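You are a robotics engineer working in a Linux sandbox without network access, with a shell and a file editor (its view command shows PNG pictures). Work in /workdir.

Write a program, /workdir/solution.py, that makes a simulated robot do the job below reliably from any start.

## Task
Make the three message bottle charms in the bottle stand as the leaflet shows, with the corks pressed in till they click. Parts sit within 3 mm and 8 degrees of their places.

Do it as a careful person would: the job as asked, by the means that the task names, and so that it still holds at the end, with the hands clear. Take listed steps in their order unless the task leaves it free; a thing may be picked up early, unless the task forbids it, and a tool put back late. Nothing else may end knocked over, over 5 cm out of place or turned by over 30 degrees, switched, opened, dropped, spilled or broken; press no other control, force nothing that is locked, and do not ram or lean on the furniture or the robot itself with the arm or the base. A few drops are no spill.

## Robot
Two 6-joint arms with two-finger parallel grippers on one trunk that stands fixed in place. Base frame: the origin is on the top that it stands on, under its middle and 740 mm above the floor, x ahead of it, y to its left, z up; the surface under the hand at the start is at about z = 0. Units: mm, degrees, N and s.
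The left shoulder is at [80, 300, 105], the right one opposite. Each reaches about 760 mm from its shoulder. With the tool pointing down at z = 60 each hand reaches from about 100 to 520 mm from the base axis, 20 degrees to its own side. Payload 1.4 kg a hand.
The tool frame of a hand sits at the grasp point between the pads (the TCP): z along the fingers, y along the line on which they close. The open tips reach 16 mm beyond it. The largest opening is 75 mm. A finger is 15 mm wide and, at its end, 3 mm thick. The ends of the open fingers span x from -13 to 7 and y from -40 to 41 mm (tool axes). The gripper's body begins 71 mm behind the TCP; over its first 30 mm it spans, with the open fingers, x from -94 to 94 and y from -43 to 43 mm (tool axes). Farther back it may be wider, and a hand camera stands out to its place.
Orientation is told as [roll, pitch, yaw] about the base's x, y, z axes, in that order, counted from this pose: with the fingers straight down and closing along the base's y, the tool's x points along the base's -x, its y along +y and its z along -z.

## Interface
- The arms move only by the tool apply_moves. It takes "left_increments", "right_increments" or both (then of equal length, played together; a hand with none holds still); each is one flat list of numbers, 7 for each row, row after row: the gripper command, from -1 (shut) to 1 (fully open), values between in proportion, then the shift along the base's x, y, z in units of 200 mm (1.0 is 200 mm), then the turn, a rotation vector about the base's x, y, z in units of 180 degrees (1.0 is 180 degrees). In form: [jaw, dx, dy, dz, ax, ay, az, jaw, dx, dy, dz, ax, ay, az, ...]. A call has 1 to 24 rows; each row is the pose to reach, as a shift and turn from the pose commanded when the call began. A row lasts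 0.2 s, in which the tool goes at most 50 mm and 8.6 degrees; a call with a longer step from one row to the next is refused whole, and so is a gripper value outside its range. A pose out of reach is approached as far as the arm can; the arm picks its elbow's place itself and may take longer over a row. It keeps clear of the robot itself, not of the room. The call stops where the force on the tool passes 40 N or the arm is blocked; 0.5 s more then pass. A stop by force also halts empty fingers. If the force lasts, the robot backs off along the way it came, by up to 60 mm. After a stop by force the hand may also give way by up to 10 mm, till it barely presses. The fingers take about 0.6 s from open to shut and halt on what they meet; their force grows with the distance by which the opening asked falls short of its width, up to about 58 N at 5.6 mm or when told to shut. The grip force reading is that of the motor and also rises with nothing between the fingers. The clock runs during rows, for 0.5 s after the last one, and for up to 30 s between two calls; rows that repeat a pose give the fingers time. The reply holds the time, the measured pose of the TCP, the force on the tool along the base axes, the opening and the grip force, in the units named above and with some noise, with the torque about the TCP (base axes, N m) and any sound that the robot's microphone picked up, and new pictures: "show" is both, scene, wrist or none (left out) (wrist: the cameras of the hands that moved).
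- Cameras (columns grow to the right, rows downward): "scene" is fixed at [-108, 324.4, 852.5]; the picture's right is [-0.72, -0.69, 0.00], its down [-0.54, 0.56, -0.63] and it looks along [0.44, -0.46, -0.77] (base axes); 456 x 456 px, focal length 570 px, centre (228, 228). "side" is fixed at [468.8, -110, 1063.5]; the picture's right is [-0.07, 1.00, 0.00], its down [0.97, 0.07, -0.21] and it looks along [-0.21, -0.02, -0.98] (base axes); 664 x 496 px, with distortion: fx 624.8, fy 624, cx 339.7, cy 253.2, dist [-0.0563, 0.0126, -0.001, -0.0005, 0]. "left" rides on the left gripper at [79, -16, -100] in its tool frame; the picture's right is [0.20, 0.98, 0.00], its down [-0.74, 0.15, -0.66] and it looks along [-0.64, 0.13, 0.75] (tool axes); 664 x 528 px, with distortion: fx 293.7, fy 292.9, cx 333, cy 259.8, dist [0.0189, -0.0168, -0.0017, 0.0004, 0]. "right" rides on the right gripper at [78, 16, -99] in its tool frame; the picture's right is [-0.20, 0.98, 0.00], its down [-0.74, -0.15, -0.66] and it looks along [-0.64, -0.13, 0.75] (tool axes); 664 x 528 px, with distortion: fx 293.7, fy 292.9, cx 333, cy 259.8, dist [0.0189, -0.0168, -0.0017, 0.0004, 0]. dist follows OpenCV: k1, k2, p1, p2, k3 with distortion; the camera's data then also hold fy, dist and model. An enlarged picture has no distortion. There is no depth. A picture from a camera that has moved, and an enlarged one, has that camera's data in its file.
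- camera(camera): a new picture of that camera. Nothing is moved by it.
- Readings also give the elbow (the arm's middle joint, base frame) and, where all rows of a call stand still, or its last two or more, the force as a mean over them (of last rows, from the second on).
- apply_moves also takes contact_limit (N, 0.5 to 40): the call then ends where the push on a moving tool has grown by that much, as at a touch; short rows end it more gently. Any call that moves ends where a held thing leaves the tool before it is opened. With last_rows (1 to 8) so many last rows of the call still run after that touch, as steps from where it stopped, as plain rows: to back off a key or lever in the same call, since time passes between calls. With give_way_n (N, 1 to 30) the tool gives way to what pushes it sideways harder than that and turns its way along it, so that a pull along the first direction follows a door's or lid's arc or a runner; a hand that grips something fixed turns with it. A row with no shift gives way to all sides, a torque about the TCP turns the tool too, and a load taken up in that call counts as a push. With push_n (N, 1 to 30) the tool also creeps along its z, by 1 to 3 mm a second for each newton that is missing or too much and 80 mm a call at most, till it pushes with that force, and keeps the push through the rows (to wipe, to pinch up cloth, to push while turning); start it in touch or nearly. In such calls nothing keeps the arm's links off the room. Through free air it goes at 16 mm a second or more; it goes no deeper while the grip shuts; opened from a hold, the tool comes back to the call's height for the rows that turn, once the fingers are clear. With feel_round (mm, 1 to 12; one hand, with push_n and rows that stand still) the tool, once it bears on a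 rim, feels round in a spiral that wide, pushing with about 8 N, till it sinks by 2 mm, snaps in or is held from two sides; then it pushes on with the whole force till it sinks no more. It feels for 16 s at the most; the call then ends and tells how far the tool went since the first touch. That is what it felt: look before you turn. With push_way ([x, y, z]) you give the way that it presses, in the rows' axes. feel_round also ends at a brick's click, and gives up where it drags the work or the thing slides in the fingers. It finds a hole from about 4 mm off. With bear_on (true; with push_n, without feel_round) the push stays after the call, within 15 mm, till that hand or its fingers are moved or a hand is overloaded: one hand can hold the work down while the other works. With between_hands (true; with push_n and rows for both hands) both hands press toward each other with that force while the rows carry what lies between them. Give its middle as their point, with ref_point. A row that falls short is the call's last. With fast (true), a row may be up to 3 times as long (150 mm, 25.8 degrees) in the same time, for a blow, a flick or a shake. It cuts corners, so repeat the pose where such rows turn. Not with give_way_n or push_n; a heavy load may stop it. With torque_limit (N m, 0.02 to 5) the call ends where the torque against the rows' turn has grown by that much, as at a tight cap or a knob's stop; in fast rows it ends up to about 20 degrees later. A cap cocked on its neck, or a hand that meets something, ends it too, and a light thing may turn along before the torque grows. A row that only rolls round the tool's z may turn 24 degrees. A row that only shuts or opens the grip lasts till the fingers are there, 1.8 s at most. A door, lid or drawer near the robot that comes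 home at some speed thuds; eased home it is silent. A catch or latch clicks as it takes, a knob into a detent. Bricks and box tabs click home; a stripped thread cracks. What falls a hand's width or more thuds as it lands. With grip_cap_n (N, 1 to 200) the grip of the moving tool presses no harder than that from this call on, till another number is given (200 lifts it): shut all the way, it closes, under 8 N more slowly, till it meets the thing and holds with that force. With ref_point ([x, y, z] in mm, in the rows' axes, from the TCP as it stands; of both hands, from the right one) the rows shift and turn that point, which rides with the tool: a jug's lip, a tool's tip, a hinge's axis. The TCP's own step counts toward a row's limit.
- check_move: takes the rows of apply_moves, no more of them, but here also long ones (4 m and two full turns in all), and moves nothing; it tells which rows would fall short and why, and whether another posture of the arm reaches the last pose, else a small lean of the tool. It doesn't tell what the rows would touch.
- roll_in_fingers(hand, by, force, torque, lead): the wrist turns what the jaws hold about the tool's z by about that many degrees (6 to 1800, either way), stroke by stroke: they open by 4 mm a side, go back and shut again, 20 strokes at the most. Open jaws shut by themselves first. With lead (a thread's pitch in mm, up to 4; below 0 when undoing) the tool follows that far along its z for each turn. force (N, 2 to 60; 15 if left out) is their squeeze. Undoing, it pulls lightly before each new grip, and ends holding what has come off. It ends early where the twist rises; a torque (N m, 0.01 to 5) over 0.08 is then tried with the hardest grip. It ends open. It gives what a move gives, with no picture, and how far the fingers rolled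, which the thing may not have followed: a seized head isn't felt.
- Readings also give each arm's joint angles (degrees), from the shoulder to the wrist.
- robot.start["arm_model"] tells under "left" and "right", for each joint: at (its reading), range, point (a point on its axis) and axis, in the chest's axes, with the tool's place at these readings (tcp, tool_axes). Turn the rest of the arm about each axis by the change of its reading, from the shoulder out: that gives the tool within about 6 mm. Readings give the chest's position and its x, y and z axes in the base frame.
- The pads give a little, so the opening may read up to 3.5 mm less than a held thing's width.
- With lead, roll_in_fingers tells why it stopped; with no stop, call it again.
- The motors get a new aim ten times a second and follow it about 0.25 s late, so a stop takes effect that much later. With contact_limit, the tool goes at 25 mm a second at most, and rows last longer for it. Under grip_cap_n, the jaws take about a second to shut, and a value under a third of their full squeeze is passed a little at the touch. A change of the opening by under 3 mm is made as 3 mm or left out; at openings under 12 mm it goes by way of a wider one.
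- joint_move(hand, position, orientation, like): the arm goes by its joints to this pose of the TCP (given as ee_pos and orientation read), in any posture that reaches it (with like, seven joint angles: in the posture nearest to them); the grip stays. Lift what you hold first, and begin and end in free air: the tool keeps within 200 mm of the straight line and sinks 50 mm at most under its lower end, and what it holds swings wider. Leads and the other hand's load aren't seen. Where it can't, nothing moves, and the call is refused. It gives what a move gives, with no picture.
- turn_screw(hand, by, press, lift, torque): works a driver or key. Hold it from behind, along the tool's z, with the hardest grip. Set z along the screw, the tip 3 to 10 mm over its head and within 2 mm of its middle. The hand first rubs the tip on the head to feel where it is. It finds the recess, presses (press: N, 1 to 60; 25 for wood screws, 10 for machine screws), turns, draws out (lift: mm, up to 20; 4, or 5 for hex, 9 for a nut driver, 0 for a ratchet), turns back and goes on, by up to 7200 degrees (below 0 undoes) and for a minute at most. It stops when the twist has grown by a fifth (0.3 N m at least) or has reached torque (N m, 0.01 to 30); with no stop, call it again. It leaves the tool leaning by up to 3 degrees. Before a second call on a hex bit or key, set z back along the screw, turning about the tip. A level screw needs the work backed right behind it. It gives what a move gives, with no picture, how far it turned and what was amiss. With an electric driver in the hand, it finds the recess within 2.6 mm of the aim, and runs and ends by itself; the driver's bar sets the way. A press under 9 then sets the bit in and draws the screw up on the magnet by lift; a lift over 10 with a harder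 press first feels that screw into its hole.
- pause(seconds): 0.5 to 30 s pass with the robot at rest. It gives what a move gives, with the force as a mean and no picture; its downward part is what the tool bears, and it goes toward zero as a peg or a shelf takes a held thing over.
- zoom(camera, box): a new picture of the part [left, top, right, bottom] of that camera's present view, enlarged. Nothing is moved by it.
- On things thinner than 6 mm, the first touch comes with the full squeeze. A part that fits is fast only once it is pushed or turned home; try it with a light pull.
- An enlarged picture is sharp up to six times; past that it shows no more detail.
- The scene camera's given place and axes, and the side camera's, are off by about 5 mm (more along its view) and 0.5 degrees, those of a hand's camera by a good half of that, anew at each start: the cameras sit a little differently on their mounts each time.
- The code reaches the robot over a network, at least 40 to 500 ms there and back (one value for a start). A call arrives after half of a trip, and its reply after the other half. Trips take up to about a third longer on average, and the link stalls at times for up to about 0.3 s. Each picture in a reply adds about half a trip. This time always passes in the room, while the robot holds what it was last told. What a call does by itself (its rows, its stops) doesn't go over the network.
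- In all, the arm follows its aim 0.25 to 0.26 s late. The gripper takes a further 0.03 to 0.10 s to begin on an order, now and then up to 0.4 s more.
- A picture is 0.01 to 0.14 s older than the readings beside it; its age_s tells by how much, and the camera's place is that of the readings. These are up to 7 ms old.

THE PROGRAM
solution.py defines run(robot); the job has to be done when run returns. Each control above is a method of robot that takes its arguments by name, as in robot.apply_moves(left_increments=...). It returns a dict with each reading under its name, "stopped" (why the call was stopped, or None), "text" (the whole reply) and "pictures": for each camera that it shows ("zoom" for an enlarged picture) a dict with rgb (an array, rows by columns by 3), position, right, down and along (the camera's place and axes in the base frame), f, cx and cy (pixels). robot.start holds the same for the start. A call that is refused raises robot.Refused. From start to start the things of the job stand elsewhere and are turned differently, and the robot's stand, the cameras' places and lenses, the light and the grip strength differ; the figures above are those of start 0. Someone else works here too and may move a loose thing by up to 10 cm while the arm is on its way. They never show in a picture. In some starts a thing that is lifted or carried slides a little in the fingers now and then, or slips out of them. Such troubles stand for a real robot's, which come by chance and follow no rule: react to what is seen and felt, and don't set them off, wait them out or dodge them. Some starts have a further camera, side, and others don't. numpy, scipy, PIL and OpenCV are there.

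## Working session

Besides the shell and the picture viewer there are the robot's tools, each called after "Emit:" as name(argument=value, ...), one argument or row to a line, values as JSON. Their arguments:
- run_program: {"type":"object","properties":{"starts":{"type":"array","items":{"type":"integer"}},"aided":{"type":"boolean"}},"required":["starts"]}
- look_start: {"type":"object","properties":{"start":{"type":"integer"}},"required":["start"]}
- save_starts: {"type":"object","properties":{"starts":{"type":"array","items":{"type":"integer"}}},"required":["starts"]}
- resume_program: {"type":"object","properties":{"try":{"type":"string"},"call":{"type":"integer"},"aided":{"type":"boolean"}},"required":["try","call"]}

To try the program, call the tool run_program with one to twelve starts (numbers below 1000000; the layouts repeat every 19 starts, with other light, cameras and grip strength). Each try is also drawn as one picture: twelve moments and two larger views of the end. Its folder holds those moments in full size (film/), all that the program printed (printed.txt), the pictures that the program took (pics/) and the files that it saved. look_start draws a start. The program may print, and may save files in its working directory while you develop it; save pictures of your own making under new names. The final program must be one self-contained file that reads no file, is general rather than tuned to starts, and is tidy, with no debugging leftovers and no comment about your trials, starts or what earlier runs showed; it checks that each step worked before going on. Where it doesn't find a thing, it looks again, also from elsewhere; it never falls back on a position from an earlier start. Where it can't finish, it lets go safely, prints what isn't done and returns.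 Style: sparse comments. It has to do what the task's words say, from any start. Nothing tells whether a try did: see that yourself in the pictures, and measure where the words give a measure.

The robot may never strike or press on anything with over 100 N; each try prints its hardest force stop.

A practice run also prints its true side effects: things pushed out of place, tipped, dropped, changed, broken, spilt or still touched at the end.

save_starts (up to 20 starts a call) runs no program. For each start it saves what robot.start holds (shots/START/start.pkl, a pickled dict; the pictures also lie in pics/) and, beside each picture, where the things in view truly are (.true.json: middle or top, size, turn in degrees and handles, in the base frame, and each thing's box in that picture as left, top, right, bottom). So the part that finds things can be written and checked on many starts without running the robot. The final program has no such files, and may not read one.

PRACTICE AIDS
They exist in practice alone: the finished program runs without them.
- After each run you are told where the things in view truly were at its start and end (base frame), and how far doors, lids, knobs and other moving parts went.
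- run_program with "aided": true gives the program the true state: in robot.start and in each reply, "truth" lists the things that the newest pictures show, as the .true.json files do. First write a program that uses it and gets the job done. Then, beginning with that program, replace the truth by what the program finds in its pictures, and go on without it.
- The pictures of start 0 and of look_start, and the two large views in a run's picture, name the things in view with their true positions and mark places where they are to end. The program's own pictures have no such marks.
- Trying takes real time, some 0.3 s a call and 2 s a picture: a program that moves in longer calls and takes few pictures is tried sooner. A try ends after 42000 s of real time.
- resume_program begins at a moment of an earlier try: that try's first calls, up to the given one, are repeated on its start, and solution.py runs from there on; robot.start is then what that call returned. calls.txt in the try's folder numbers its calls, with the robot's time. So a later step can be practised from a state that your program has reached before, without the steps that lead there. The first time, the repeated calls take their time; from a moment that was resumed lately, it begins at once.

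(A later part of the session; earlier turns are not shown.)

Emit:
run_program(
  starts=[712,713,714,715,716,717,718,719,720,721,722,723],
  aided=false,
)

```text
start 712: the program ran to its end; ended at 888 s after 569 calls; force stops 0; side effects: none; picture: runs/061_start712/film.png
truly, at the start (base frame, mm): charm bottle middle [317.0, -175.0, 29.0], turned -131.0 degrees; pink glass pearl middle [376.0, -594.0, 15.0], turned 17.0 degrees; blue paper scroll middle [388.0, -671.0, 23.0], turned 153.0 degrees; charm bottle middle [375.0, -175.0, 29.0], turned 145.0 degrees; yellow glass pearl middle [312.0, -672.0, 15.0], turned 18.0 degrees; green paper scroll middle [271.0, -663.0, 23.0], turned 152.0 degrees; charm bottle middle [246.0, 91.0, 37.0], turned 58.0 degrees; teal glass pearl middle [297.0, -615.0, 15.0], turned -122.0 degrees; red paper scroll middle [295.0, -461.0, 23.0], turned 12.0 degrees; cork stopper middle [345.0, 12.0, 18.0], turned -64.0 degrees; cork stopper middle [341.0, -59.0, 18.0], turned 138.0 degrees; cork stopper middle [238.0, 37.0, 18.0], turned 96.0 degrees; bottle charm leaflet middle [527.0, -297.0, 133.0], turned -90.0 degrees; floral fabric middle [287.0, 230.0, 24.0], its own corners [[220.0, 320.0, 5.0], [161.0, 224.0, 0.0], [300.0, 141.0, 26.0], [410.0, 143.0, 1.0]], 23% lying open; bottle stand middle [217.0, -297.0, 11.0], turned -90.0 degrees; scroll board middle [274.0, -557.0, 9.0], turned -90.0 degrees
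truly, at the end (base frame, mm): charm bottle middle [217.0, -240.0, 41.0], turned -146.0 degrees; pink glass pearl middle [216.0, -241.0, 22.0], turned -13.0 degrees; blue paper scroll middle [217.0, -240.0, 43.0], turned -163.0 degrees; charm bottle middle [218.0, -297.0, 41.0], turned 121.0 degrees; yellow glass pearl middle [218.0, -297.0, 22.0], turned -35.0 degrees; green paper scroll middle [217.0, -297.0, 43.0], turned 175.0 degrees; charm bottle middle [217.0, -353.0, 41.0], turned -53.0 degrees; teal glass pearl middle [217.0, -354.0, 22.0], turned -145.0 degrees; red paper scroll middle [216.0, -352.0, 43.0], turned 10.0 degrees; cork stopper middle [218.0, -297.0, 76.0], turned -88.0 degrees; cork stopper middle [217.0, -240.0, 76.0], turned 93.0 degrees; cork stopper middle [217.0, -353.0, 76.0], turned -93.0 degrees; bottle stand middle [217.0, -297.0, 11.0], turned -90.0 degrees; floral fabric middle [287.0, 230.0, 24.0], its own corners [[220.0, 320.0, 5.0], [161.0, 224.0, 0.0], [300.0, 141.0, 26.0], [410.0, 143.0, 1.0]], 23% lying open; stamp leaflet middle [489.0, 639.0, 403.0], turned -90.0 degrees; bottle charm leaflet middle [527.0, -297.0, 133.0], turned -90.0 degrees

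start 713: the program ran to its end; ended at 918 s after 625 calls; force stops 0; side effects: none; picture: runs/061_start713/film.png
truly, at the start (base frame, mm): charm bottle middle [454.0, -75.0, 22.0], turned 78.0 degrees; pink glass pearl middle [399.0, -593.0, 15.0], turned 53.0 degrees; blue paper scroll middle [316.0, -445.0, 23.0], turned -24.0 degrees; charm bottle middle [471.0, -46.0, 10.0], turned 79.0 degrees; yellow glass pearl middle [316.0, -485.0, 15.0], turned 151.0 degrees; green paper scroll middle [447.0, -674.0, 15.0], turned 30.0 degrees; charm bottle middle [321.0, 33.0, 37.0], turned 167.0 degrees; teal glass pearl middle [268.0, -447.0, 15.0], turned -84.0 degrees; red paper scroll middle [309.0, -569.0, 23.0], turned 143.0 degrees; cork stopper middle [465.0, -197.0, 10.0], turned 137.0 degrees; cork stopper middle [419.0, -13.0, 18.0], turned -53.0 degrees; cork stopper middle [263.0, -139.0, 18.0], turned 26.0 degrees; black glass pearl middle [257.0, -527.0, 18.0], turned -90.0 degrees; floral fabric middle [337.0, 230.0, 24.0], its own corners [[270.0, 320.0, 5.0], [211.0, 224.0, 0.0], [350.0, 141.0, 26.0], [460.0, 143.0, 1.0]], 23% lying open; scroll board middle [307.0, -552.0, 9.0], turned -90.0 degrees; purple paper scroll middle [367.0, -577.0, 23.0], turned -90.0 degrees
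truly, at the end (base frame, mm): charm bottle middle [267.0, -296.0, 41.0], turned 144.0 degrees; pink glass pearl middle [267.0, -242.0, 22.0], turned 125.0 degrees; blue paper scroll middle [267.0, -240.0, 43.0], turned 16.0 degrees; charm bottle middle [268.0, -352.0, 41.0], turned 25.0 degrees; yellow glass pearl middle [268.0, -297.0, 22.0], turned -165.0 degrees; green paper scroll middle [267.0, -297.0, 43.0], turned 63.0 degrees; charm bottle middle [267.0, -241.0, 41.0], turned 129.0 degrees; teal glass pearl middle [268.0, -353.0, 22.0], turned -74.0 degrees; red paper scroll middle [268.0, -352.0, 43.0], turned 173.0 degrees; cork stopper middle [267.0, -296.0, 76.0], turned 92.0 degrees; cork stopper middle [268.0, -352.0, 76.0], turned -92.0 degrees; cork stopper middle [267.0, -241.0, 76.0], turned -92.0 degrees; bottle stand middle [267.0, -297.0, 11.0], turned -90.0 degrees; floral fabric middle [337.0, 230.0, 24.0], its own corners [[270.0, 320.0, 5.0], [211.0, 224.0, 0.0], [350.0, 141.0, 26.0], [460.0, 143.0, 1.0]], 23% lying open; bottle charm leaflet middle [574.0, -283.0, 133.0], turned -89.0 degrees

start 714: the program ran to its end; ended at 926 s after 559 calls; force stops 0; side effects: none; picture: runs/061_start714/film.png
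truly, at the start (base frame, mm): charm bottle middle [296.0, -5.0, 37.0], turned 36.0 degrees; pink glass pearl middle [444.0, -646.0, 7.0], turned 110.0 degrees; blue paper scroll middle [410.0, -665.0, 23.0], turned -50.0 degrees; charm bottle middle [306.0, 77.0, 37.0], turned 47.0 degrees; yellow glass pearl middle [305.0, -559.0, 15.0], turned 144.0 degrees; green paper scroll middle [450.0, -518.0, 15.0], turned 24.0 degrees; charm bottle middle [383.0, 91.0, 29.0], turned 73.0 degrees; teal glass pearl middle [338.0, -583.0, 15.0], turned -23.0 degrees; red paper scroll middle [383.0, -434.0, 23.0], turned -78.0 degrees; cork stopper middle [368.0, -151.0, 18.0], turned -15.0 degrees; cork stopper middle [458.0, -146.0, 11.0], turned -27.0 degrees; cork stopper middle [255.0, -143.0, 18.0], turned 89.0 degrees; floral fabric middle [337.0, 230.0, 24.0], its own corners [[270.0, 320.0, 5.0], [211.0, 224.0, 0.0], [350.0, 141.0, 26.0], [460.0, 143.0, 1.0]], 23% lying open; black glass pearl middle [257.0, -527.0, 18.0], turned -90.0 degrees; scroll board middle [307.0, -552.0, 9.0], turned -90.0 degrees; purple paper scroll middle [367.0, -577.0, 23.0], turned -90.0 degrees
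truly, at the end (base frame, mm): charm bottle middle [267.0, -241.0, 41.0], turned 0.0 degrees; pink glass pearl middle [267.0, -241.0, 22.0], turned 122.0 degrees; blue paper scroll middle [268.0, -242.0, 43.0], turned 9.0 degrees; charm bottle middle [267.0, -297.0, 41.0], turned -16.0 degrees; yellow glass pearl middle [266.0, -296.0, 22.0], turned -4.0 degrees; green paper scroll middle [268.0, -297.0, 43.0], turned 70.0 degrees; charm bottle middle [267.0, -353.0, 41.0], turned 37.0 degrees; teal glass pearl middle [266.0, -354.0, 22.0], turned 123.0 degrees; red paper scroll middle [267.0, -353.0, 43.0], turned -73.0 degrees; cork stopper middle [267.0, -297.0, 76.0], turned 88.0 degrees; cork stopper middle [267.0, -353.0, 76.0], turned -93.0 degrees; cork stopper middle [267.0, -241.0, 76.0], turned 94.0 degrees; bottle stand middle [267.0, -297.0, 11.0], turned -90.0 degrees; floral fabric middle [337.0, 230.0, 24.0], its own corners [[270.0, 320.0, 5.0], [211.0, 224.0, 0.0], [350.0, 141.0, 26.0], [460.0, 143.0, 1.0]], 23% lying open; bottle charm leaflet middle [580.0, -315.0, 133.0], turned -89.0 degrees
Mishap: no way to take the pink pearl.

start 715: the program ran to its end; ended at 1510 s after 882 calls; force stops 0; side effects: none; picture: runs/061_start715/film.png
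truly, at the start (base frame, mm): charm bottle middle [522.0, 102.0, 10.0], turned 86.0 degrees; pink glass pearl middle [352.0, -471.0, 15.0], turned -132.0 degrees; blue paper scroll middle [331.0, -385.0, 23.0], turned 23.0 degrees; charm bottle middle [433.0, -44.0, 37.0], turned -27.0 degrees; yellow glass pearl middle [493.0, -501.0, 7.0], turned -91.0 degrees; green paper scroll middle [337.0, -347.0, 23.0], turned -164.0 degrees; charm bottle middle [325.0, -50.0, 37.0], turned -59.0 degrees; teal glass pearl middle [418.0, -553.0, 15.0], turned 109.0 degrees; red paper scroll middle [435.0, -473.0, 23.0], turned -140.0 degrees; cork stopper middle [418.0, 179.0, 18.0], turned -114.0 degrees; cork stopper middle [355.0, 144.0, 18.0], turned -53.0 degrees; cork stopper middle [462.0, 77.0, 18.0], turned -99.0 degrees; floral fabric middle [387.0, 330.0, 24.0], its own corners [[320.0, 420.0, 5.0], [261.0, 324.0, 0.0], [400.0, 241.0, 26.0], [510.0, 243.0, 1.0]], 23% lying open; black glass pearl middle [299.0, -419.0, 18.0], turned -91.0 degrees; scroll board middle [348.0, -444.0, 9.0], turned -91.0 degrees; purple paper scroll middle [408.0, -470.0, 23.0], turned -91.0 degrees
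truly, at the end (base frame, mm): charm bottle middle [317.0, -253.0, 41.0], turned 21.0 degrees; pink glass pearl middle [316.0, -140.0, 22.0], turned 157.0 degrees; blue paper scroll middle [318.0, -141.0, 43.0], turned 67.0 degrees; charm bottle middle [317.0, -197.0, 41.0], turned -44.0 degrees; yellow glass pearl middle [316.0, -198.0, 22.0], turned -54.0 degrees; green paper scroll middle [318.0, -196.0, 43.0], turned -132.0 degrees; charm bottle middle [317.0, -140.0, 41.0], turned -75.0 degrees; teal glass pearl middle [326.0, -251.0, 77.0], turned -154.0 degrees; red paper scroll middle [435.0, -473.0, 23.0], turned -140.0 degrees; cork stopper middle [317.0, -140.0, 76.0], turned 92.0 degrees; cork stopper middle [317.0, -197.0, 76.0], turned 90.0 degrees; cork stopper middle [406.0, -203.0, 14.0], turned 11.0 degrees; black glass pearl middle [299.0, -419.0, 18.0], turned -91.0 degrees; bottle stand middle [317.0, -197.0, 11.0], turned -90.0 degrees; floral fabric middle [387.0, 330.0, 24.0], its own corners [[320.0, 420.0, 5.0], [261.0, 324.0, 0.0], [400.0, 241.0, 26.0], [510.0, 243.0, 1.0]], 23% lying open; scroll board middle [348.0, -444.0, 9.0], turned -91.0 degrees
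Mishap: the teal pearl is not in the stand.
Mishap: the teal pearl is not in the stand.
Mishap: the teal pearl is not in the stand.
Mishap: the teal pearl is not in the stand.
Mishap: the teal pearl is not in the stand.
Mishap: the teal pearl is not in the stand.
Mishap: the cork sits badly in the fingers.
Not done: the right charm lacks its pearl, scroll, cork.

start 716: the program ran to its end; ended at 1042 s after 695 calls; force stops 0; side effects: none; picture: runs/061_start716/film.png
truly, at the start (base frame, mm): charm bottle middle [420.0, -13.0, 10.0], turned 89.0 degrees; pink glass pearl middle [223.0, -369.0, 7.0], turned -2.0 degrees; blue paper scroll middle [271.0, -566.0, 23.0], turned 58.0 degrees; charm bottle middle [382.0, 181.0, 10.0], turned 179.0 degrees; yellow glass pearl middle [288.0, -461.0, 15.0], turned 153.0 degrees; green paper scroll middle [225.0, -415.0, 23.0], turned 165.0 degrees; charm bottle middle [262.0, 120.0, 37.0], turned -113.0 degrees; teal glass pearl middle [240.0, -571.0, 15.0], turned -61.0 degrees; red paper scroll middle [237.0, -494.0, 23.0], turned -18.0 degrees; cork stopper middle [402.0, 86.0, 10.0], turned -101.0 degrees; cork stopper middle [466.0, -57.0, 10.0], turned 8.0 degrees; cork stopper middle [209.0, 125.0, 18.0], turned 39.0 degrees; bottle charm leaflet middle [521.0, -321.0, 133.0], turned -91.0 degrees; floral fabric middle [288.0, 280.0, 22.0], its own corners [[221.0, 371.0, 5.0], [161.0, 274.0, 0.0], [300.0, 191.0, 23.0], [410.0, 196.0, 1.0]], 23% lying open; bottle stand middle [217.0, -247.0, 11.0], turned -90.0 degrees; purple paper scroll middle [317.0, -527.0, 23.0], turned -90.0 degrees
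truly, at the end (base frame, mm): charm bottle middle [217.0, -246.0, 41.0], turned 173.0 degrees; pink glass pearl middle [216.0, -191.0, 22.0], turned 130.0 degrees; blue paper scroll middle [217.0, -190.0, 43.0], turned 147.0 degrees; charm bottle middle [217.0, -303.0, 41.0], turned -171.0 degrees; yellow glass pearl middle [217.0, -248.0, 22.0], turned 175.0 degrees; green paper scroll middle [217.0, -246.0, 43.0], turned 169.0 degrees; charm bottle middle [217.0, -191.0, 41.0], turned -168.0 degrees; teal glass pearl middle [218.0, -302.0, 22.0], turned -67.0 degrees; red paper scroll middle [217.0, -303.0, 43.0], turned 12.0 degrees; cork stopper middle [217.0, -303.0, 76.0], turned 86.0 degrees; cork stopper middle [217.0, -191.0, 76.0], turned 91.0 degrees; cork stopper middle [217.0, -246.0, 76.0], turned 91.0 degrees; floral fabric middle [289.0, 280.0, 22.0], its own corners [[221.0, 370.0, 6.0], [161.0, 274.0, 0.0], [303.0, 186.0, 22.0], [414.0, 200.0, 2.0]], 24% lying open; bottle stand middle [217.0, -247.0, 11.0], turned -90.0 degrees; bottle charm leaflet middle [521.0, -321.0, 133.0], turned -91.0 degrees

start 717: the program ran to its end; ended at 1257 s after 722 calls; force stops 0; side effects: none; picture: runs/061_start717/film.png
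truly, at the start (base frame, mm): charm bottle middle [417.0, -26.0, 10.0], turned -88.0 degrees; pink glass pearl middle [192.0, -452.0, 15.0], turned 63.0 degrees; blue paper scroll middle [289.0, -589.0, 23.0], turned -18.0 degrees; charm bottle middle [374.0, -101.0, 37.0], turned 17.0 degrees; yellow glass pearl middle [347.0, -644.0, 15.0], turned -59.0 degrees; green paper scroll middle [351.0, -513.0, 23.0], turned 6.0 degrees; charm bottle middle [349.0, 136.0, 10.0], turned 169.0 degrees; teal glass pearl middle [257.0, -485.0, 15.0], turned 93.0 degrees; red paper scroll middle [379.0, -535.0, 23.0], turned -84.0 degrees; cork stopper middle [340.0, -233.0, 10.0], turned -78.0 degrees; cork stopper middle [459.0, 58.0, 10.0], turned 10.0 degrees; cork stopper middle [238.0, -203.0, 10.0], turned -91.0 degrees; black glass pearl middle [207.0, -527.0, 18.0], turned -90.0 degrees; scroll board middle [257.0, -552.0, 9.0], turned -90.0 degrees; floral fabric middle [287.0, 230.0, 23.0], its own corners [[220.0, 320.0, 5.0], [161.0, 224.0, 0.0], [297.0, 142.0, 24.0], [409.0, 142.0, 2.0]], 22% lying open; purple paper scroll middle [317.0, -577.0, 23.0], turned -90.0 degrees
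truly, at the end (base frame, mm): charm bottle middle [217.0, -297.0, 41.0], turned 20.0 degrees; pink glass pearl middle [218.0, -241.0, 22.0], turned 138.0 degrees; blue paper scroll middle [216.0, -240.0, 43.0], turned 37.0 degrees; charm bottle middle [217.0, -241.0, 41.0], turned -26.0 degrees; yellow glass pearl middle [217.0, -296.0, 22.0], turned -99.0 degrees; green paper scroll middle [217.0, -298.0, 43.0], turned 29.0 degrees; charm bottle middle [217.0, -353.0, 41.0], turned 67.0 degrees; teal glass pearl middle [218.0, -352.0, 22.0], turned 122.0 degrees; red paper scroll middle [217.0, -354.0, 43.0], turned -76.0 degrees; cork stopper middle [217.0, -297.0, 76.0], turned -90.0 degrees; cork stopper middle [217.0, -353.0, 76.0], turned 88.0 degrees; cork stopper middle [217.0, -241.0, 76.0], turned -87.0 degrees; floral fabric middle [287.0, 230.0, 23.0], its own corners [[220.0, 320.0, 5.0], [161.0, 224.0, 0.0], [294.0, 143.0, 24.0], [410.0, 142.0, 2.0]], 23% lying open; bottle stand middle [217.0, -297.0, 11.0], turned -90.0 degrees; bottle charm leaflet middle [526.0, -302.0, 133.0], turned -91.0 degrees
Mishap: the right arm was stopped: stopped in row 6 (right hand): the held thing left the tool; the commanded pose is now the measured one.

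start 718: the program ran to its end; ended at 854 s after 607 calls; force stops 0; side effects: none; picture: runs/061_start718/film.png
truly, at the start (base frame, mm): charm bottle middle [329.0, 154.0, 37.0], turned 102.0 degrees; pink glass pearl middle [398.0, -587.0, 7.0], turned 11.0 degrees; blue paper scroll middle [394.0, -313.0, 6.0], turned 0.0 degrees; charm bottle middle [339.0, 20.0, 37.0], turned 148.0 degrees; yellow glass pearl middle [372.0, -505.0, 15.0], turned 161.0 degrees; green paper scroll middle [370.0, -379.0, 23.0], turned 45.0 degrees; charm bottle middle [518.0, 112.0, 10.0], turned 90.0 degrees; teal glass pearl middle [454.0, -404.0, 15.0], turned -55.0 degrees; red paper scroll middle [329.0, -344.0, 23.0], turned -27.0 degrees; cork stopper middle [483.0, 138.0, 10.0], turned 112.0 degrees; cork stopper middle [496.0, 45.0, 10.0], turned 26.0 degrees; cork stopper middle [345.0, 85.0, 18.0], turned -120.0 degrees; floral fabric middle [387.0, 330.0, 24.0], its own corners [[320.0, 420.0, 5.0], [261.0, 324.0, 0.0], [400.0, 241.0, 26.0], [510.0, 243.0, 1.0]], 23% lying open; bottle stand middle [317.0, -197.0, 11.0], turned -90.0 degrees; black glass pearl middle [307.0, -427.0, 18.0], turned -90.0 degrees; scroll board middle [357.0, -452.0, 9.0], turned -90.0 degrees
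truly, at the end (base frame, mm): charm bottle middle [317.0, -197.0, 41.0], turned 64.0 degrees; pink glass pearl middle [318.0, -140.0, 22.0], turned 145.0 degrees; blue paper scroll middle [318.0, -142.0, 43.0], turned 27.0 degrees; charm bottle middle [317.0, -141.0, 41.0], turned 134.0 degrees; yellow glass pearl middle [318.0, -198.0, 22.0], turned -145.0 degrees; green paper scroll middle [317.0, -196.0, 43.0], turned 73.0 degrees; charm bottle middle [317.0, -253.0, 41.0], turned 90.0 degrees; teal glass pearl middle [317.0, -253.0, 22.0], turned -54.0 degrees; red paper scroll middle [317.0, -254.0, 43.0], turned -7.0 degrees; cork stopper middle [317.0, -253.0, 76.0], turned 90.0 degrees; cork stopper middle [317.0, -197.0, 76.0], turned -92.0 degrees; cork stopper middle [317.0, -141.0, 76.0], turned 88.0 degrees; floral fabric middle [387.0, 330.0, 24.0], its own corners [[320.0, 420.0, 5.0], [261.0, 324.0, 0.0], [400.0, 241.0, 26.0], [510.0, 243.0, 1.0]], 23% lying open; black glass pearl middle [307.0, -427.0, 18.0], turned -90.0 degrees; bottle stand middle [317.0, -197.0, 11.0], turned -90.0 degrees

start 719: the program ran to its end; ended at 810 s after 585 calls; force stops 0; side effects: none; picture: runs/061_start719/film.png
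truly, at the start (base frame, mm): charm bottle middle [539.0, 150.0, 10.0], turned -89.0 degrees; pink glass pearl middle [354.0, -515.0, 15.0], turned 86.0 degrees; blue paper scroll middle [324.0, -487.0, 23.0], turned -176.0 degrees; charm bottle middle [328.0, -59.0, 37.0], turned 165.0 degrees; yellow glass pearl middle [454.0, -583.0, 7.0], turned -40.0 degrees; green paper scroll middle [346.0, -390.0, 23.0], turned -26.0 degrees; charm bottle middle [320.0, 192.0, 29.0], turned -21.0 degrees; teal glass pearl middle [433.0, -525.0, 15.0], turned -134.0 degrees; red paper scroll middle [467.0, -339.0, 23.0], turned 36.0 degrees; cork stopper middle [472.0, 77.0, 18.0], turned -1.0 degrees; cork stopper middle [539.0, 78.0, 10.0], turned -136.0 degrees; cork stopper middle [382.0, -10.0, 18.0], turned 129.0 degrees; floral fabric middle [387.0, 330.0, 24.0], its own corners [[320.0, 420.0, 5.0], [261.0, 324.0, 0.0], [400.0, 241.0, 26.0], [510.0, 243.0, 1.0]], 23% lying open; black glass pearl middle [293.0, -407.0, 18.0], turned -89.0 degrees; scroll board middle [343.0, -431.0, 9.0], turned -89.0 degrees; purple paper scroll middle [404.0, -455.0, 23.0], turned -89.0 degrees
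truly, at the end (base frame, mm): charm bottle middle [317.0, -253.0, 41.0], turned -82.0 degrees; pink glass pearl middle [317.0, -140.0, 22.0], turned 154.0 degrees; blue paper scroll middle [317.0, -142.0, 43.0], turned -106.0 degrees; charm bottle middle [318.0, -141.0, 41.0], turned 159.0 degrees; yellow glass pearl middle [318.0, -196.0, 22.0], turned 126.0 degrees; green paper scroll middle [317.0, -198.0, 43.0], turned 10.0 degrees; charm bottle middle [318.0, -197.0, 41.0], turned -56.0 degrees; teal glass pearl middle [318.0, -252.0, 22.0], turned -108.0 degrees; red paper scroll middle [317.0, -253.0, 43.0], turned 53.0 degrees; cork stopper middle [318.0, -197.0, 76.0], turned -91.0 degrees; cork stopper middle [317.0, -253.0, 76.0], turned 86.0 degrees; cork stopper middle [318.0, -141.0, 76.0], turned -90.0 degrees; black glass pearl middle [293.0, -406.0, 18.0], turned -89.0 degrees; bottle stand middle [317.0, -197.0, 11.0], turned -90.0 degrees; floral fabric middle [387.0, 330.0, 24.0], its own corners [[320.0, 420.0, 5.0], [261.0, 324.0, 0.0], [400.0, 241.0, 26.0], [510.0, 243.0, 1.0]], 23% lying open; scroll board middle [344.0, -430.0, 9.0], turned -89.0 degrees

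start 720: the program ran to its end; ended at 819 s after 583 calls; force stops 0; side effects: none; picture: runs/061_start720/film.png
truly, at the start (base frame, mm): charm bottle middle [500.0, -47.0, 10.0], turned 90.0 degrees; pink glass pearl middle [449.0, -587.0, 7.0], turned 3.0 degrees; blue paper scroll middle [478.0, -372.0, 23.0], turned 0.0 degrees; charm bottle middle [456.0, -15.0, 37.0], turned 95.0 degrees; yellow glass pearl middle [466.0, -548.0, 15.0], turned -68.0 degrees; green paper scroll middle [386.0, -621.0, 15.0], turned 116.0 degrees; charm bottle middle [455.0, 70.0, 37.0], turned -106.0 degrees; teal glass pearl middle [367.0, -351.0, 15.0], turned -58.0 degrees; red paper scroll middle [496.0, -477.0, 15.0], turned 129.0 degrees; cork stopper middle [350.0, 33.0, 18.0], turned 39.0 degrees; cork stopper middle [414.0, -74.0, 18.0], turned -145.0 degrees; cork stopper middle [335.0, -62.0, 18.0], turned 96.0 degrees; floral fabric middle [387.0, 330.0, 24.0], its own corners [[320.0, 420.0, 5.0], [261.0, 324.0, 0.0], [400.0, 241.0, 26.0], [510.0, 243.0, 1.0]], 23% lying open; black glass pearl middle [307.0, -427.0, 18.0], turned -90.0 degrees; scroll board middle [357.0, -452.0, 9.0], turned -90.0 degrees; purple paper scroll middle [417.0, -477.0, 23.0], turned -90.0 degrees
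truly, at the end (base frame, mm): charm bottle middle [316.0, -197.0, 41.0], turned 49.0 degrees; pink glass pearl middle [316.0, -142.0, 22.0], turned 110.0 degrees; blue paper scroll middle [317.0, -141.0, 43.0], turned 43.0 degrees; charm bottle middle [317.0, -253.0, 41.0], turned 66.0 degrees; yellow glass pearl middle [317.0, -197.0, 22.0], turned 98.0 degrees; green paper scroll middle [315.0, -197.0, 43.0], turned -173.0 degrees; charm bottle middle [317.0, -141.0, 41.0], turned -117.0 degrees; teal glass pearl middle [316.0, -253.0, 22.0], turned -47.0 degrees; red paper scroll middle [317.0, -253.0, 43.0], turned 162.0 degrees; cork stopper middle [317.0, -253.0, 76.0], turned 88.0 degrees; cork stopper middle [316.0, -197.0, 76.0], turned 88.0 degrees; cork stopper middle [317.0, -141.0, 76.0], turned 87.0 degrees; black glass pearl middle [307.0, -427.0, 18.0], turned -90.0 degrees; bottle stand middle [317.0, -197.0, 11.0], turned -90.0 degrees; floral fabric middle [387.0, 330.0, 24.0], its own corners [[320.0, 420.0, 5.0], [261.0, 324.0, 0.0], [400.0, 241.0, 26.0], [510.0, 243.0, 1.0]], 23% lying open

start 721: the program ran to its end; ended at 1046 s after 646 calls; force stops 0; side effects: none; picture: runs/061_start721/film.png
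truly, at the start (base frame, mm): charm bottle middle [335.0, -146.0, 10.0], turned 178.0 degrees; blue paper scroll middle [393.0, -374.0, 15.0], turned 6.0 degrees; charm bottle middle [382.0, 102.0, 10.0], turned -100.0 degrees; yellow glass pearl middle [255.0, -569.0, 15.0], turned 38.0 degrees; green paper scroll middle [375.0, -635.0, 15.0], turned -71.0 degrees; charm bottle middle [274.0, -93.0, 37.0], turned 88.0 degrees; teal glass pearl middle [238.0, -637.0, 7.0], turned -66.0 degrees; red paper scroll middle [319.0, -636.0, 15.0], turned 142.0 degrees; cork stopper middle [235.0, -18.0, 18.0], turned 19.0 degrees; cork stopper middle [205.0, -96.0, 18.0], turned 90.0 degrees; cork stopper middle [359.0, 55.0, 11.0], turned 4.0 degrees; bottle charm leaflet middle [523.0, -307.0, 133.0], turned -92.0 degrees; floral fabric middle [287.0, 280.0, 24.0], its own corners [[220.0, 370.0, 5.0], [161.0, 274.0, 0.0], [300.0, 191.0, 26.0], [410.0, 193.0, 1.0]], 23% lying open; bottle stand middle [217.0, -247.0, 11.0], turned -90.0 degrees; purple paper scroll middle [317.0, -527.0, 23.0], turned -90.0 degrees; scroll board middle [257.0, -502.0, 9.0], turned -90.0 degrees
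truly, at the end (base frame, mm): charm bottle middle [217.0, -247.0, 41.0], turned 5.0 degrees; pink glass pearl middle [217.0, -190.0, 22.0], turned -133.0 degrees; blue paper scroll middle [218.0, -191.0, 43.0], turned 120.0 degrees; charm bottle middle [217.0, -303.0, 41.0], turned 61.0 degrees; yellow glass pearl middle [218.0, -247.0, 22.0], turned 121.0 degrees; green paper scroll middle [216.0, -247.0, 43.0], turned -24.0 degrees; charm bottle middle [217.0, -191.0, 41.0], turned 83.0 degrees; teal glass pearl middle [218.0, -302.0, 22.0], turned 5.0 degrees; red paper scroll middle [219.0, -303.0, 43.0], turned 161.0 degrees; cork stopper middle [217.0, -247.0, 76.0], turned -92.0 degrees; cork stopper middle [217.0, -191.0, 76.0], turned 89.0 degrees; cork stopper middle [217.0, -303.0, 76.0], turned 91.0 degrees; floral fabric middle [287.0, 280.0, 24.0], its own corners [[220.0, 370.0, 5.0], [161.0, 274.0, 0.0], [300.0, 191.0, 26.0], [410.0, 193.0, 1.0]], 23% lying open; bottle stand middle [217.0, -247.0, 11.0], turned -90.0 degrees; bottle charm leaflet middle [523.0, -307.0, 133.0], turned -92.0 degrees
Mishap: the right arm was stopped: stopped in row 5 (right hand): the held thing left the tool; the commanded pose is now the measured one.

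start 722: the program ran to its end; ended at 962 s after 634 calls; force stops 0; side effects: none; picture: runs/061_start722/film.png
truly, at the start (base frame, mm): charm bottle middle [416.0, 93.0, 37.0], turned -47.0 degrees; pink glass pearl middle [470.0, -383.0, 15.0], turned 142.0 degrees; blue paper scroll middle [360.0, -462.0, 23.0], turned -90.0 degrees; charm bottle middle [331.0, 181.0, 37.0], turned -79.0 degrees; yellow glass pearl middle [403.0, -343.0, 15.0], turned 149.0 degrees; green paper scroll middle [477.0, -412.0, 23.0], turned -156.0 degrees; charm bottle middle [331.0, 110.0, 37.0], turned 0.0 degrees; teal glass pearl middle [389.0, -444.0, 15.0], turned -115.0 degrees; red paper scroll middle [373.0, -517.0, 23.0], turned -116.0 degrees; cork stopper middle [321.0, -46.0, 18.0], turned 30.0 degrees; cork stopper middle [391.0, -34.0, 18.0], turned 21.0 degrees; cork stopper middle [410.0, 163.0, 18.0], turned 0.0 degrees; floral fabric middle [387.0, 330.0, 24.0], its own corners [[320.0, 420.0, 5.0], [261.0, 324.0, 0.0], [400.0, 241.0, 26.0], [510.0, 243.0, 1.0]], 23% lying open; black glass pearl middle [309.0, -438.0, 18.0], turned -90.0 degrees; scroll board middle [359.0, -462.0, 9.0], turned -90.0 degrees; purple paper scroll middle [419.0, -487.0, 23.0], turned -90.0 degrees
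truly, at the end (base frame, mm): charm bottle middle [317.0, -197.0, 41.0], turned -70.0 degrees; pink glass pearl middle [316.0, -141.0, 22.0], turned -107.0 degrees; blue paper scroll middle [318.0, -141.0, 43.0], turned -31.0 degrees; charm bottle middle [317.0, -253.0, 41.0], turned -130.0 degrees; yellow glass pearl middle [317.0, -198.0, 22.0], turned -121.0 degrees; green paper scroll middle [317.0, -196.0, 43.0], turned -108.0 degrees; charm bottle middle [317.0, -141.0, 41.0], turned -24.0 degrees; teal glass pearl middle [316.0, -254.0, 21.0], turned -70.0 degrees; cork stopper middle [317.0, -141.0, 76.0], turned -92.0 degrees; cork stopper middle [317.0, -197.0, 76.0], turned 88.0 degrees; cork stopper middle [317.0, -253.0, 76.0], turned 88.0 degrees; floral fabric middle [387.0, 330.0, 24.0], its own corners [[320.0, 420.0, 5.0], [261.0, 324.0, 0.0], [400.0, 241.0, 26.0], [510.0, 243.0, 1.0]], 23% lying open; bottle stand middle [317.0, -197.0, 11.0], turned -90.0 degrees; black glass pearl middle [309.0, -438.0, 18.0], turned -90.0 degrees
Mishap: the cork sits badly in the fingers.
Mishap: the cork does not show where it was.

start 723: the program ran to its end; ended at 751 s after 569 calls; force stops 0; side effects: none; picture: runs/061_start723/film.png
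truly, at the start (base frame, mm): charm bottle middle [451.0, -36.0, 37.0], turned 164.0 degrees; pink glass pearl middle [363.0, -413.0, 15.0], turned -123.0 degrees; blue paper scroll middle [459.0, -435.0, 23.0], turned 66.0 degrees; charm bottle middle [326.0, 144.0, 37.0], turned 7.0 degrees; yellow glass pearl middle [349.0, -319.0, 7.0], turned 35.0 degrees; green paper scroll middle [388.0, -456.0, 23.0], turned -97.0 degrees; charm bottle middle [341.0, 29.0, 37.0], turned 99.0 degrees; teal glass pearl middle [389.0, -365.0, 15.0], turned -63.0 degrees; red paper scroll middle [467.0, -375.0, 23.0], turned 155.0 degrees; cork stopper middle [476.0, 215.0, 10.0], turned -91.0 degrees; cork stopper middle [404.0, 143.0, 18.0], turned -83.0 degrees; cork stopper middle [378.0, 66.0, 18.0], turned -178.0 degrees; floral fabric middle [387.0, 330.0, 23.0], its own corners [[320.0, 420.0, 5.0], [261.0, 324.0, 0.0], [400.0, 241.0, 26.0], [513.0, 247.0, 2.0]], 23% lying open; bottle stand middle [317.0, -197.0, 11.0], turned -90.0 degrees; black glass pearl middle [307.0, -427.0, 18.0], turned -90.0 degrees; scroll board middle [357.0, -452.0, 9.0], turned -90.0 degrees
truly, at the end (base frame, mm): charm bottle middle [317.0, -141.0, 41.0], turned 164.0 degrees; pink glass pearl middle [317.0, -140.0, 22.0], turned -63.0 degrees; blue paper scroll middle [317.0, -142.0, 43.0], turned 118.0 degrees; charm bottle middle [317.0, -253.0, 41.0], turned -35.0 degrees; yellow glass pearl middle [318.0, -198.0, 22.0], turned 147.0 degrees; green paper scroll middle [317.0, -197.0, 43.0], turned -31.0 degrees; charm bottle middle [317.0, -197.0, 41.0], turned 72.0 degrees; teal glass pearl middle [317.0, -254.0, 22.0], turned -46.0 degrees; red paper scroll middle [317.0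, -252.0, 43.0], turned 175.0 degrees; cork stopper middle [317.0, -253.0, 76.0], turned -88.0 degrees; cork stopper middle [317.0, -197.0, 76.0], turned 88.0 degrees; cork stopper middle [317.0, -141.0, 76.0], turned -91.0 degrees; black glass pearl middle [307.0, -427.0, 18.0], turned -90.0 degrees; bottle stand middle [317.0, -197.0, 11.0], turned -90.0 degrees; floral fabric middle [387.0, 330.0, 23.0], its own corners [[320.0, 420.0, 5.0], [261.0, 324.0, 0.0], [400.0, 241.0, 26.0], [513.0, 247.0, 2.0]], 23% lying open; scroll board middle [357.0, -452.0, 9.0], turned -90.0 degrees
```

```bash
cd /workdir && ls runs | tail -30 && ls runs/061_start715 && cat runs/061_start715/printed.txt && wc -l src/*.py
```

```text
058_start704
058_start705
058_start706
058_start707
058_start708
058_start709
058_start710
058_start711
059_start450
059_start545
059_start602
059_start609
059_start612
059_start613
060_start545
060_start609
060_start612
060_start613
061_start712
061_start713
061_start714
061_start715
061_start716
061_start717
061_start718
061_start719
061_start720
061_start721
061_start722
061_start723
calls.txt
film
film.png
pics
printed.txt
solution.py
Mishap: the teal pearl is not in the stand.
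Mishap: the teal pearl is not in the stand.
Mishap: the teal pearl is not in the stand.
Mishap: the teal pearl is not in the stand.
Mishap: the teal pearl is not in the stand.
Mishap: the teal pearl is not in the stand.
Mishap: the cork sits badly in the fingers.
Not done: the right charm lacks its pearl, scroll, cork.
   186 src/a_geom.py
    86 src/b_view.py
   310 src/c_room.py
   534 src/d_parts.py
   282 src/e_arm.py
   249 src/f_cell.py
   235 src/g_sight.py
   274 src/h_plan.py
   376 src/i_job.py
     6 src/w_run.py
    45 src/x_collect.py
   134 src/x_dev.py
     5 src/x_exp.py
    49 src/x_fing.py
    14 src/x_fric.py
    22 src/x_inj.py
     2 src/x_only.py
    47 src/x_pinch.py
    13 src/x_res.py
    24 src/x_restore.py
     6 src/x_tour.py
  2899 total
```

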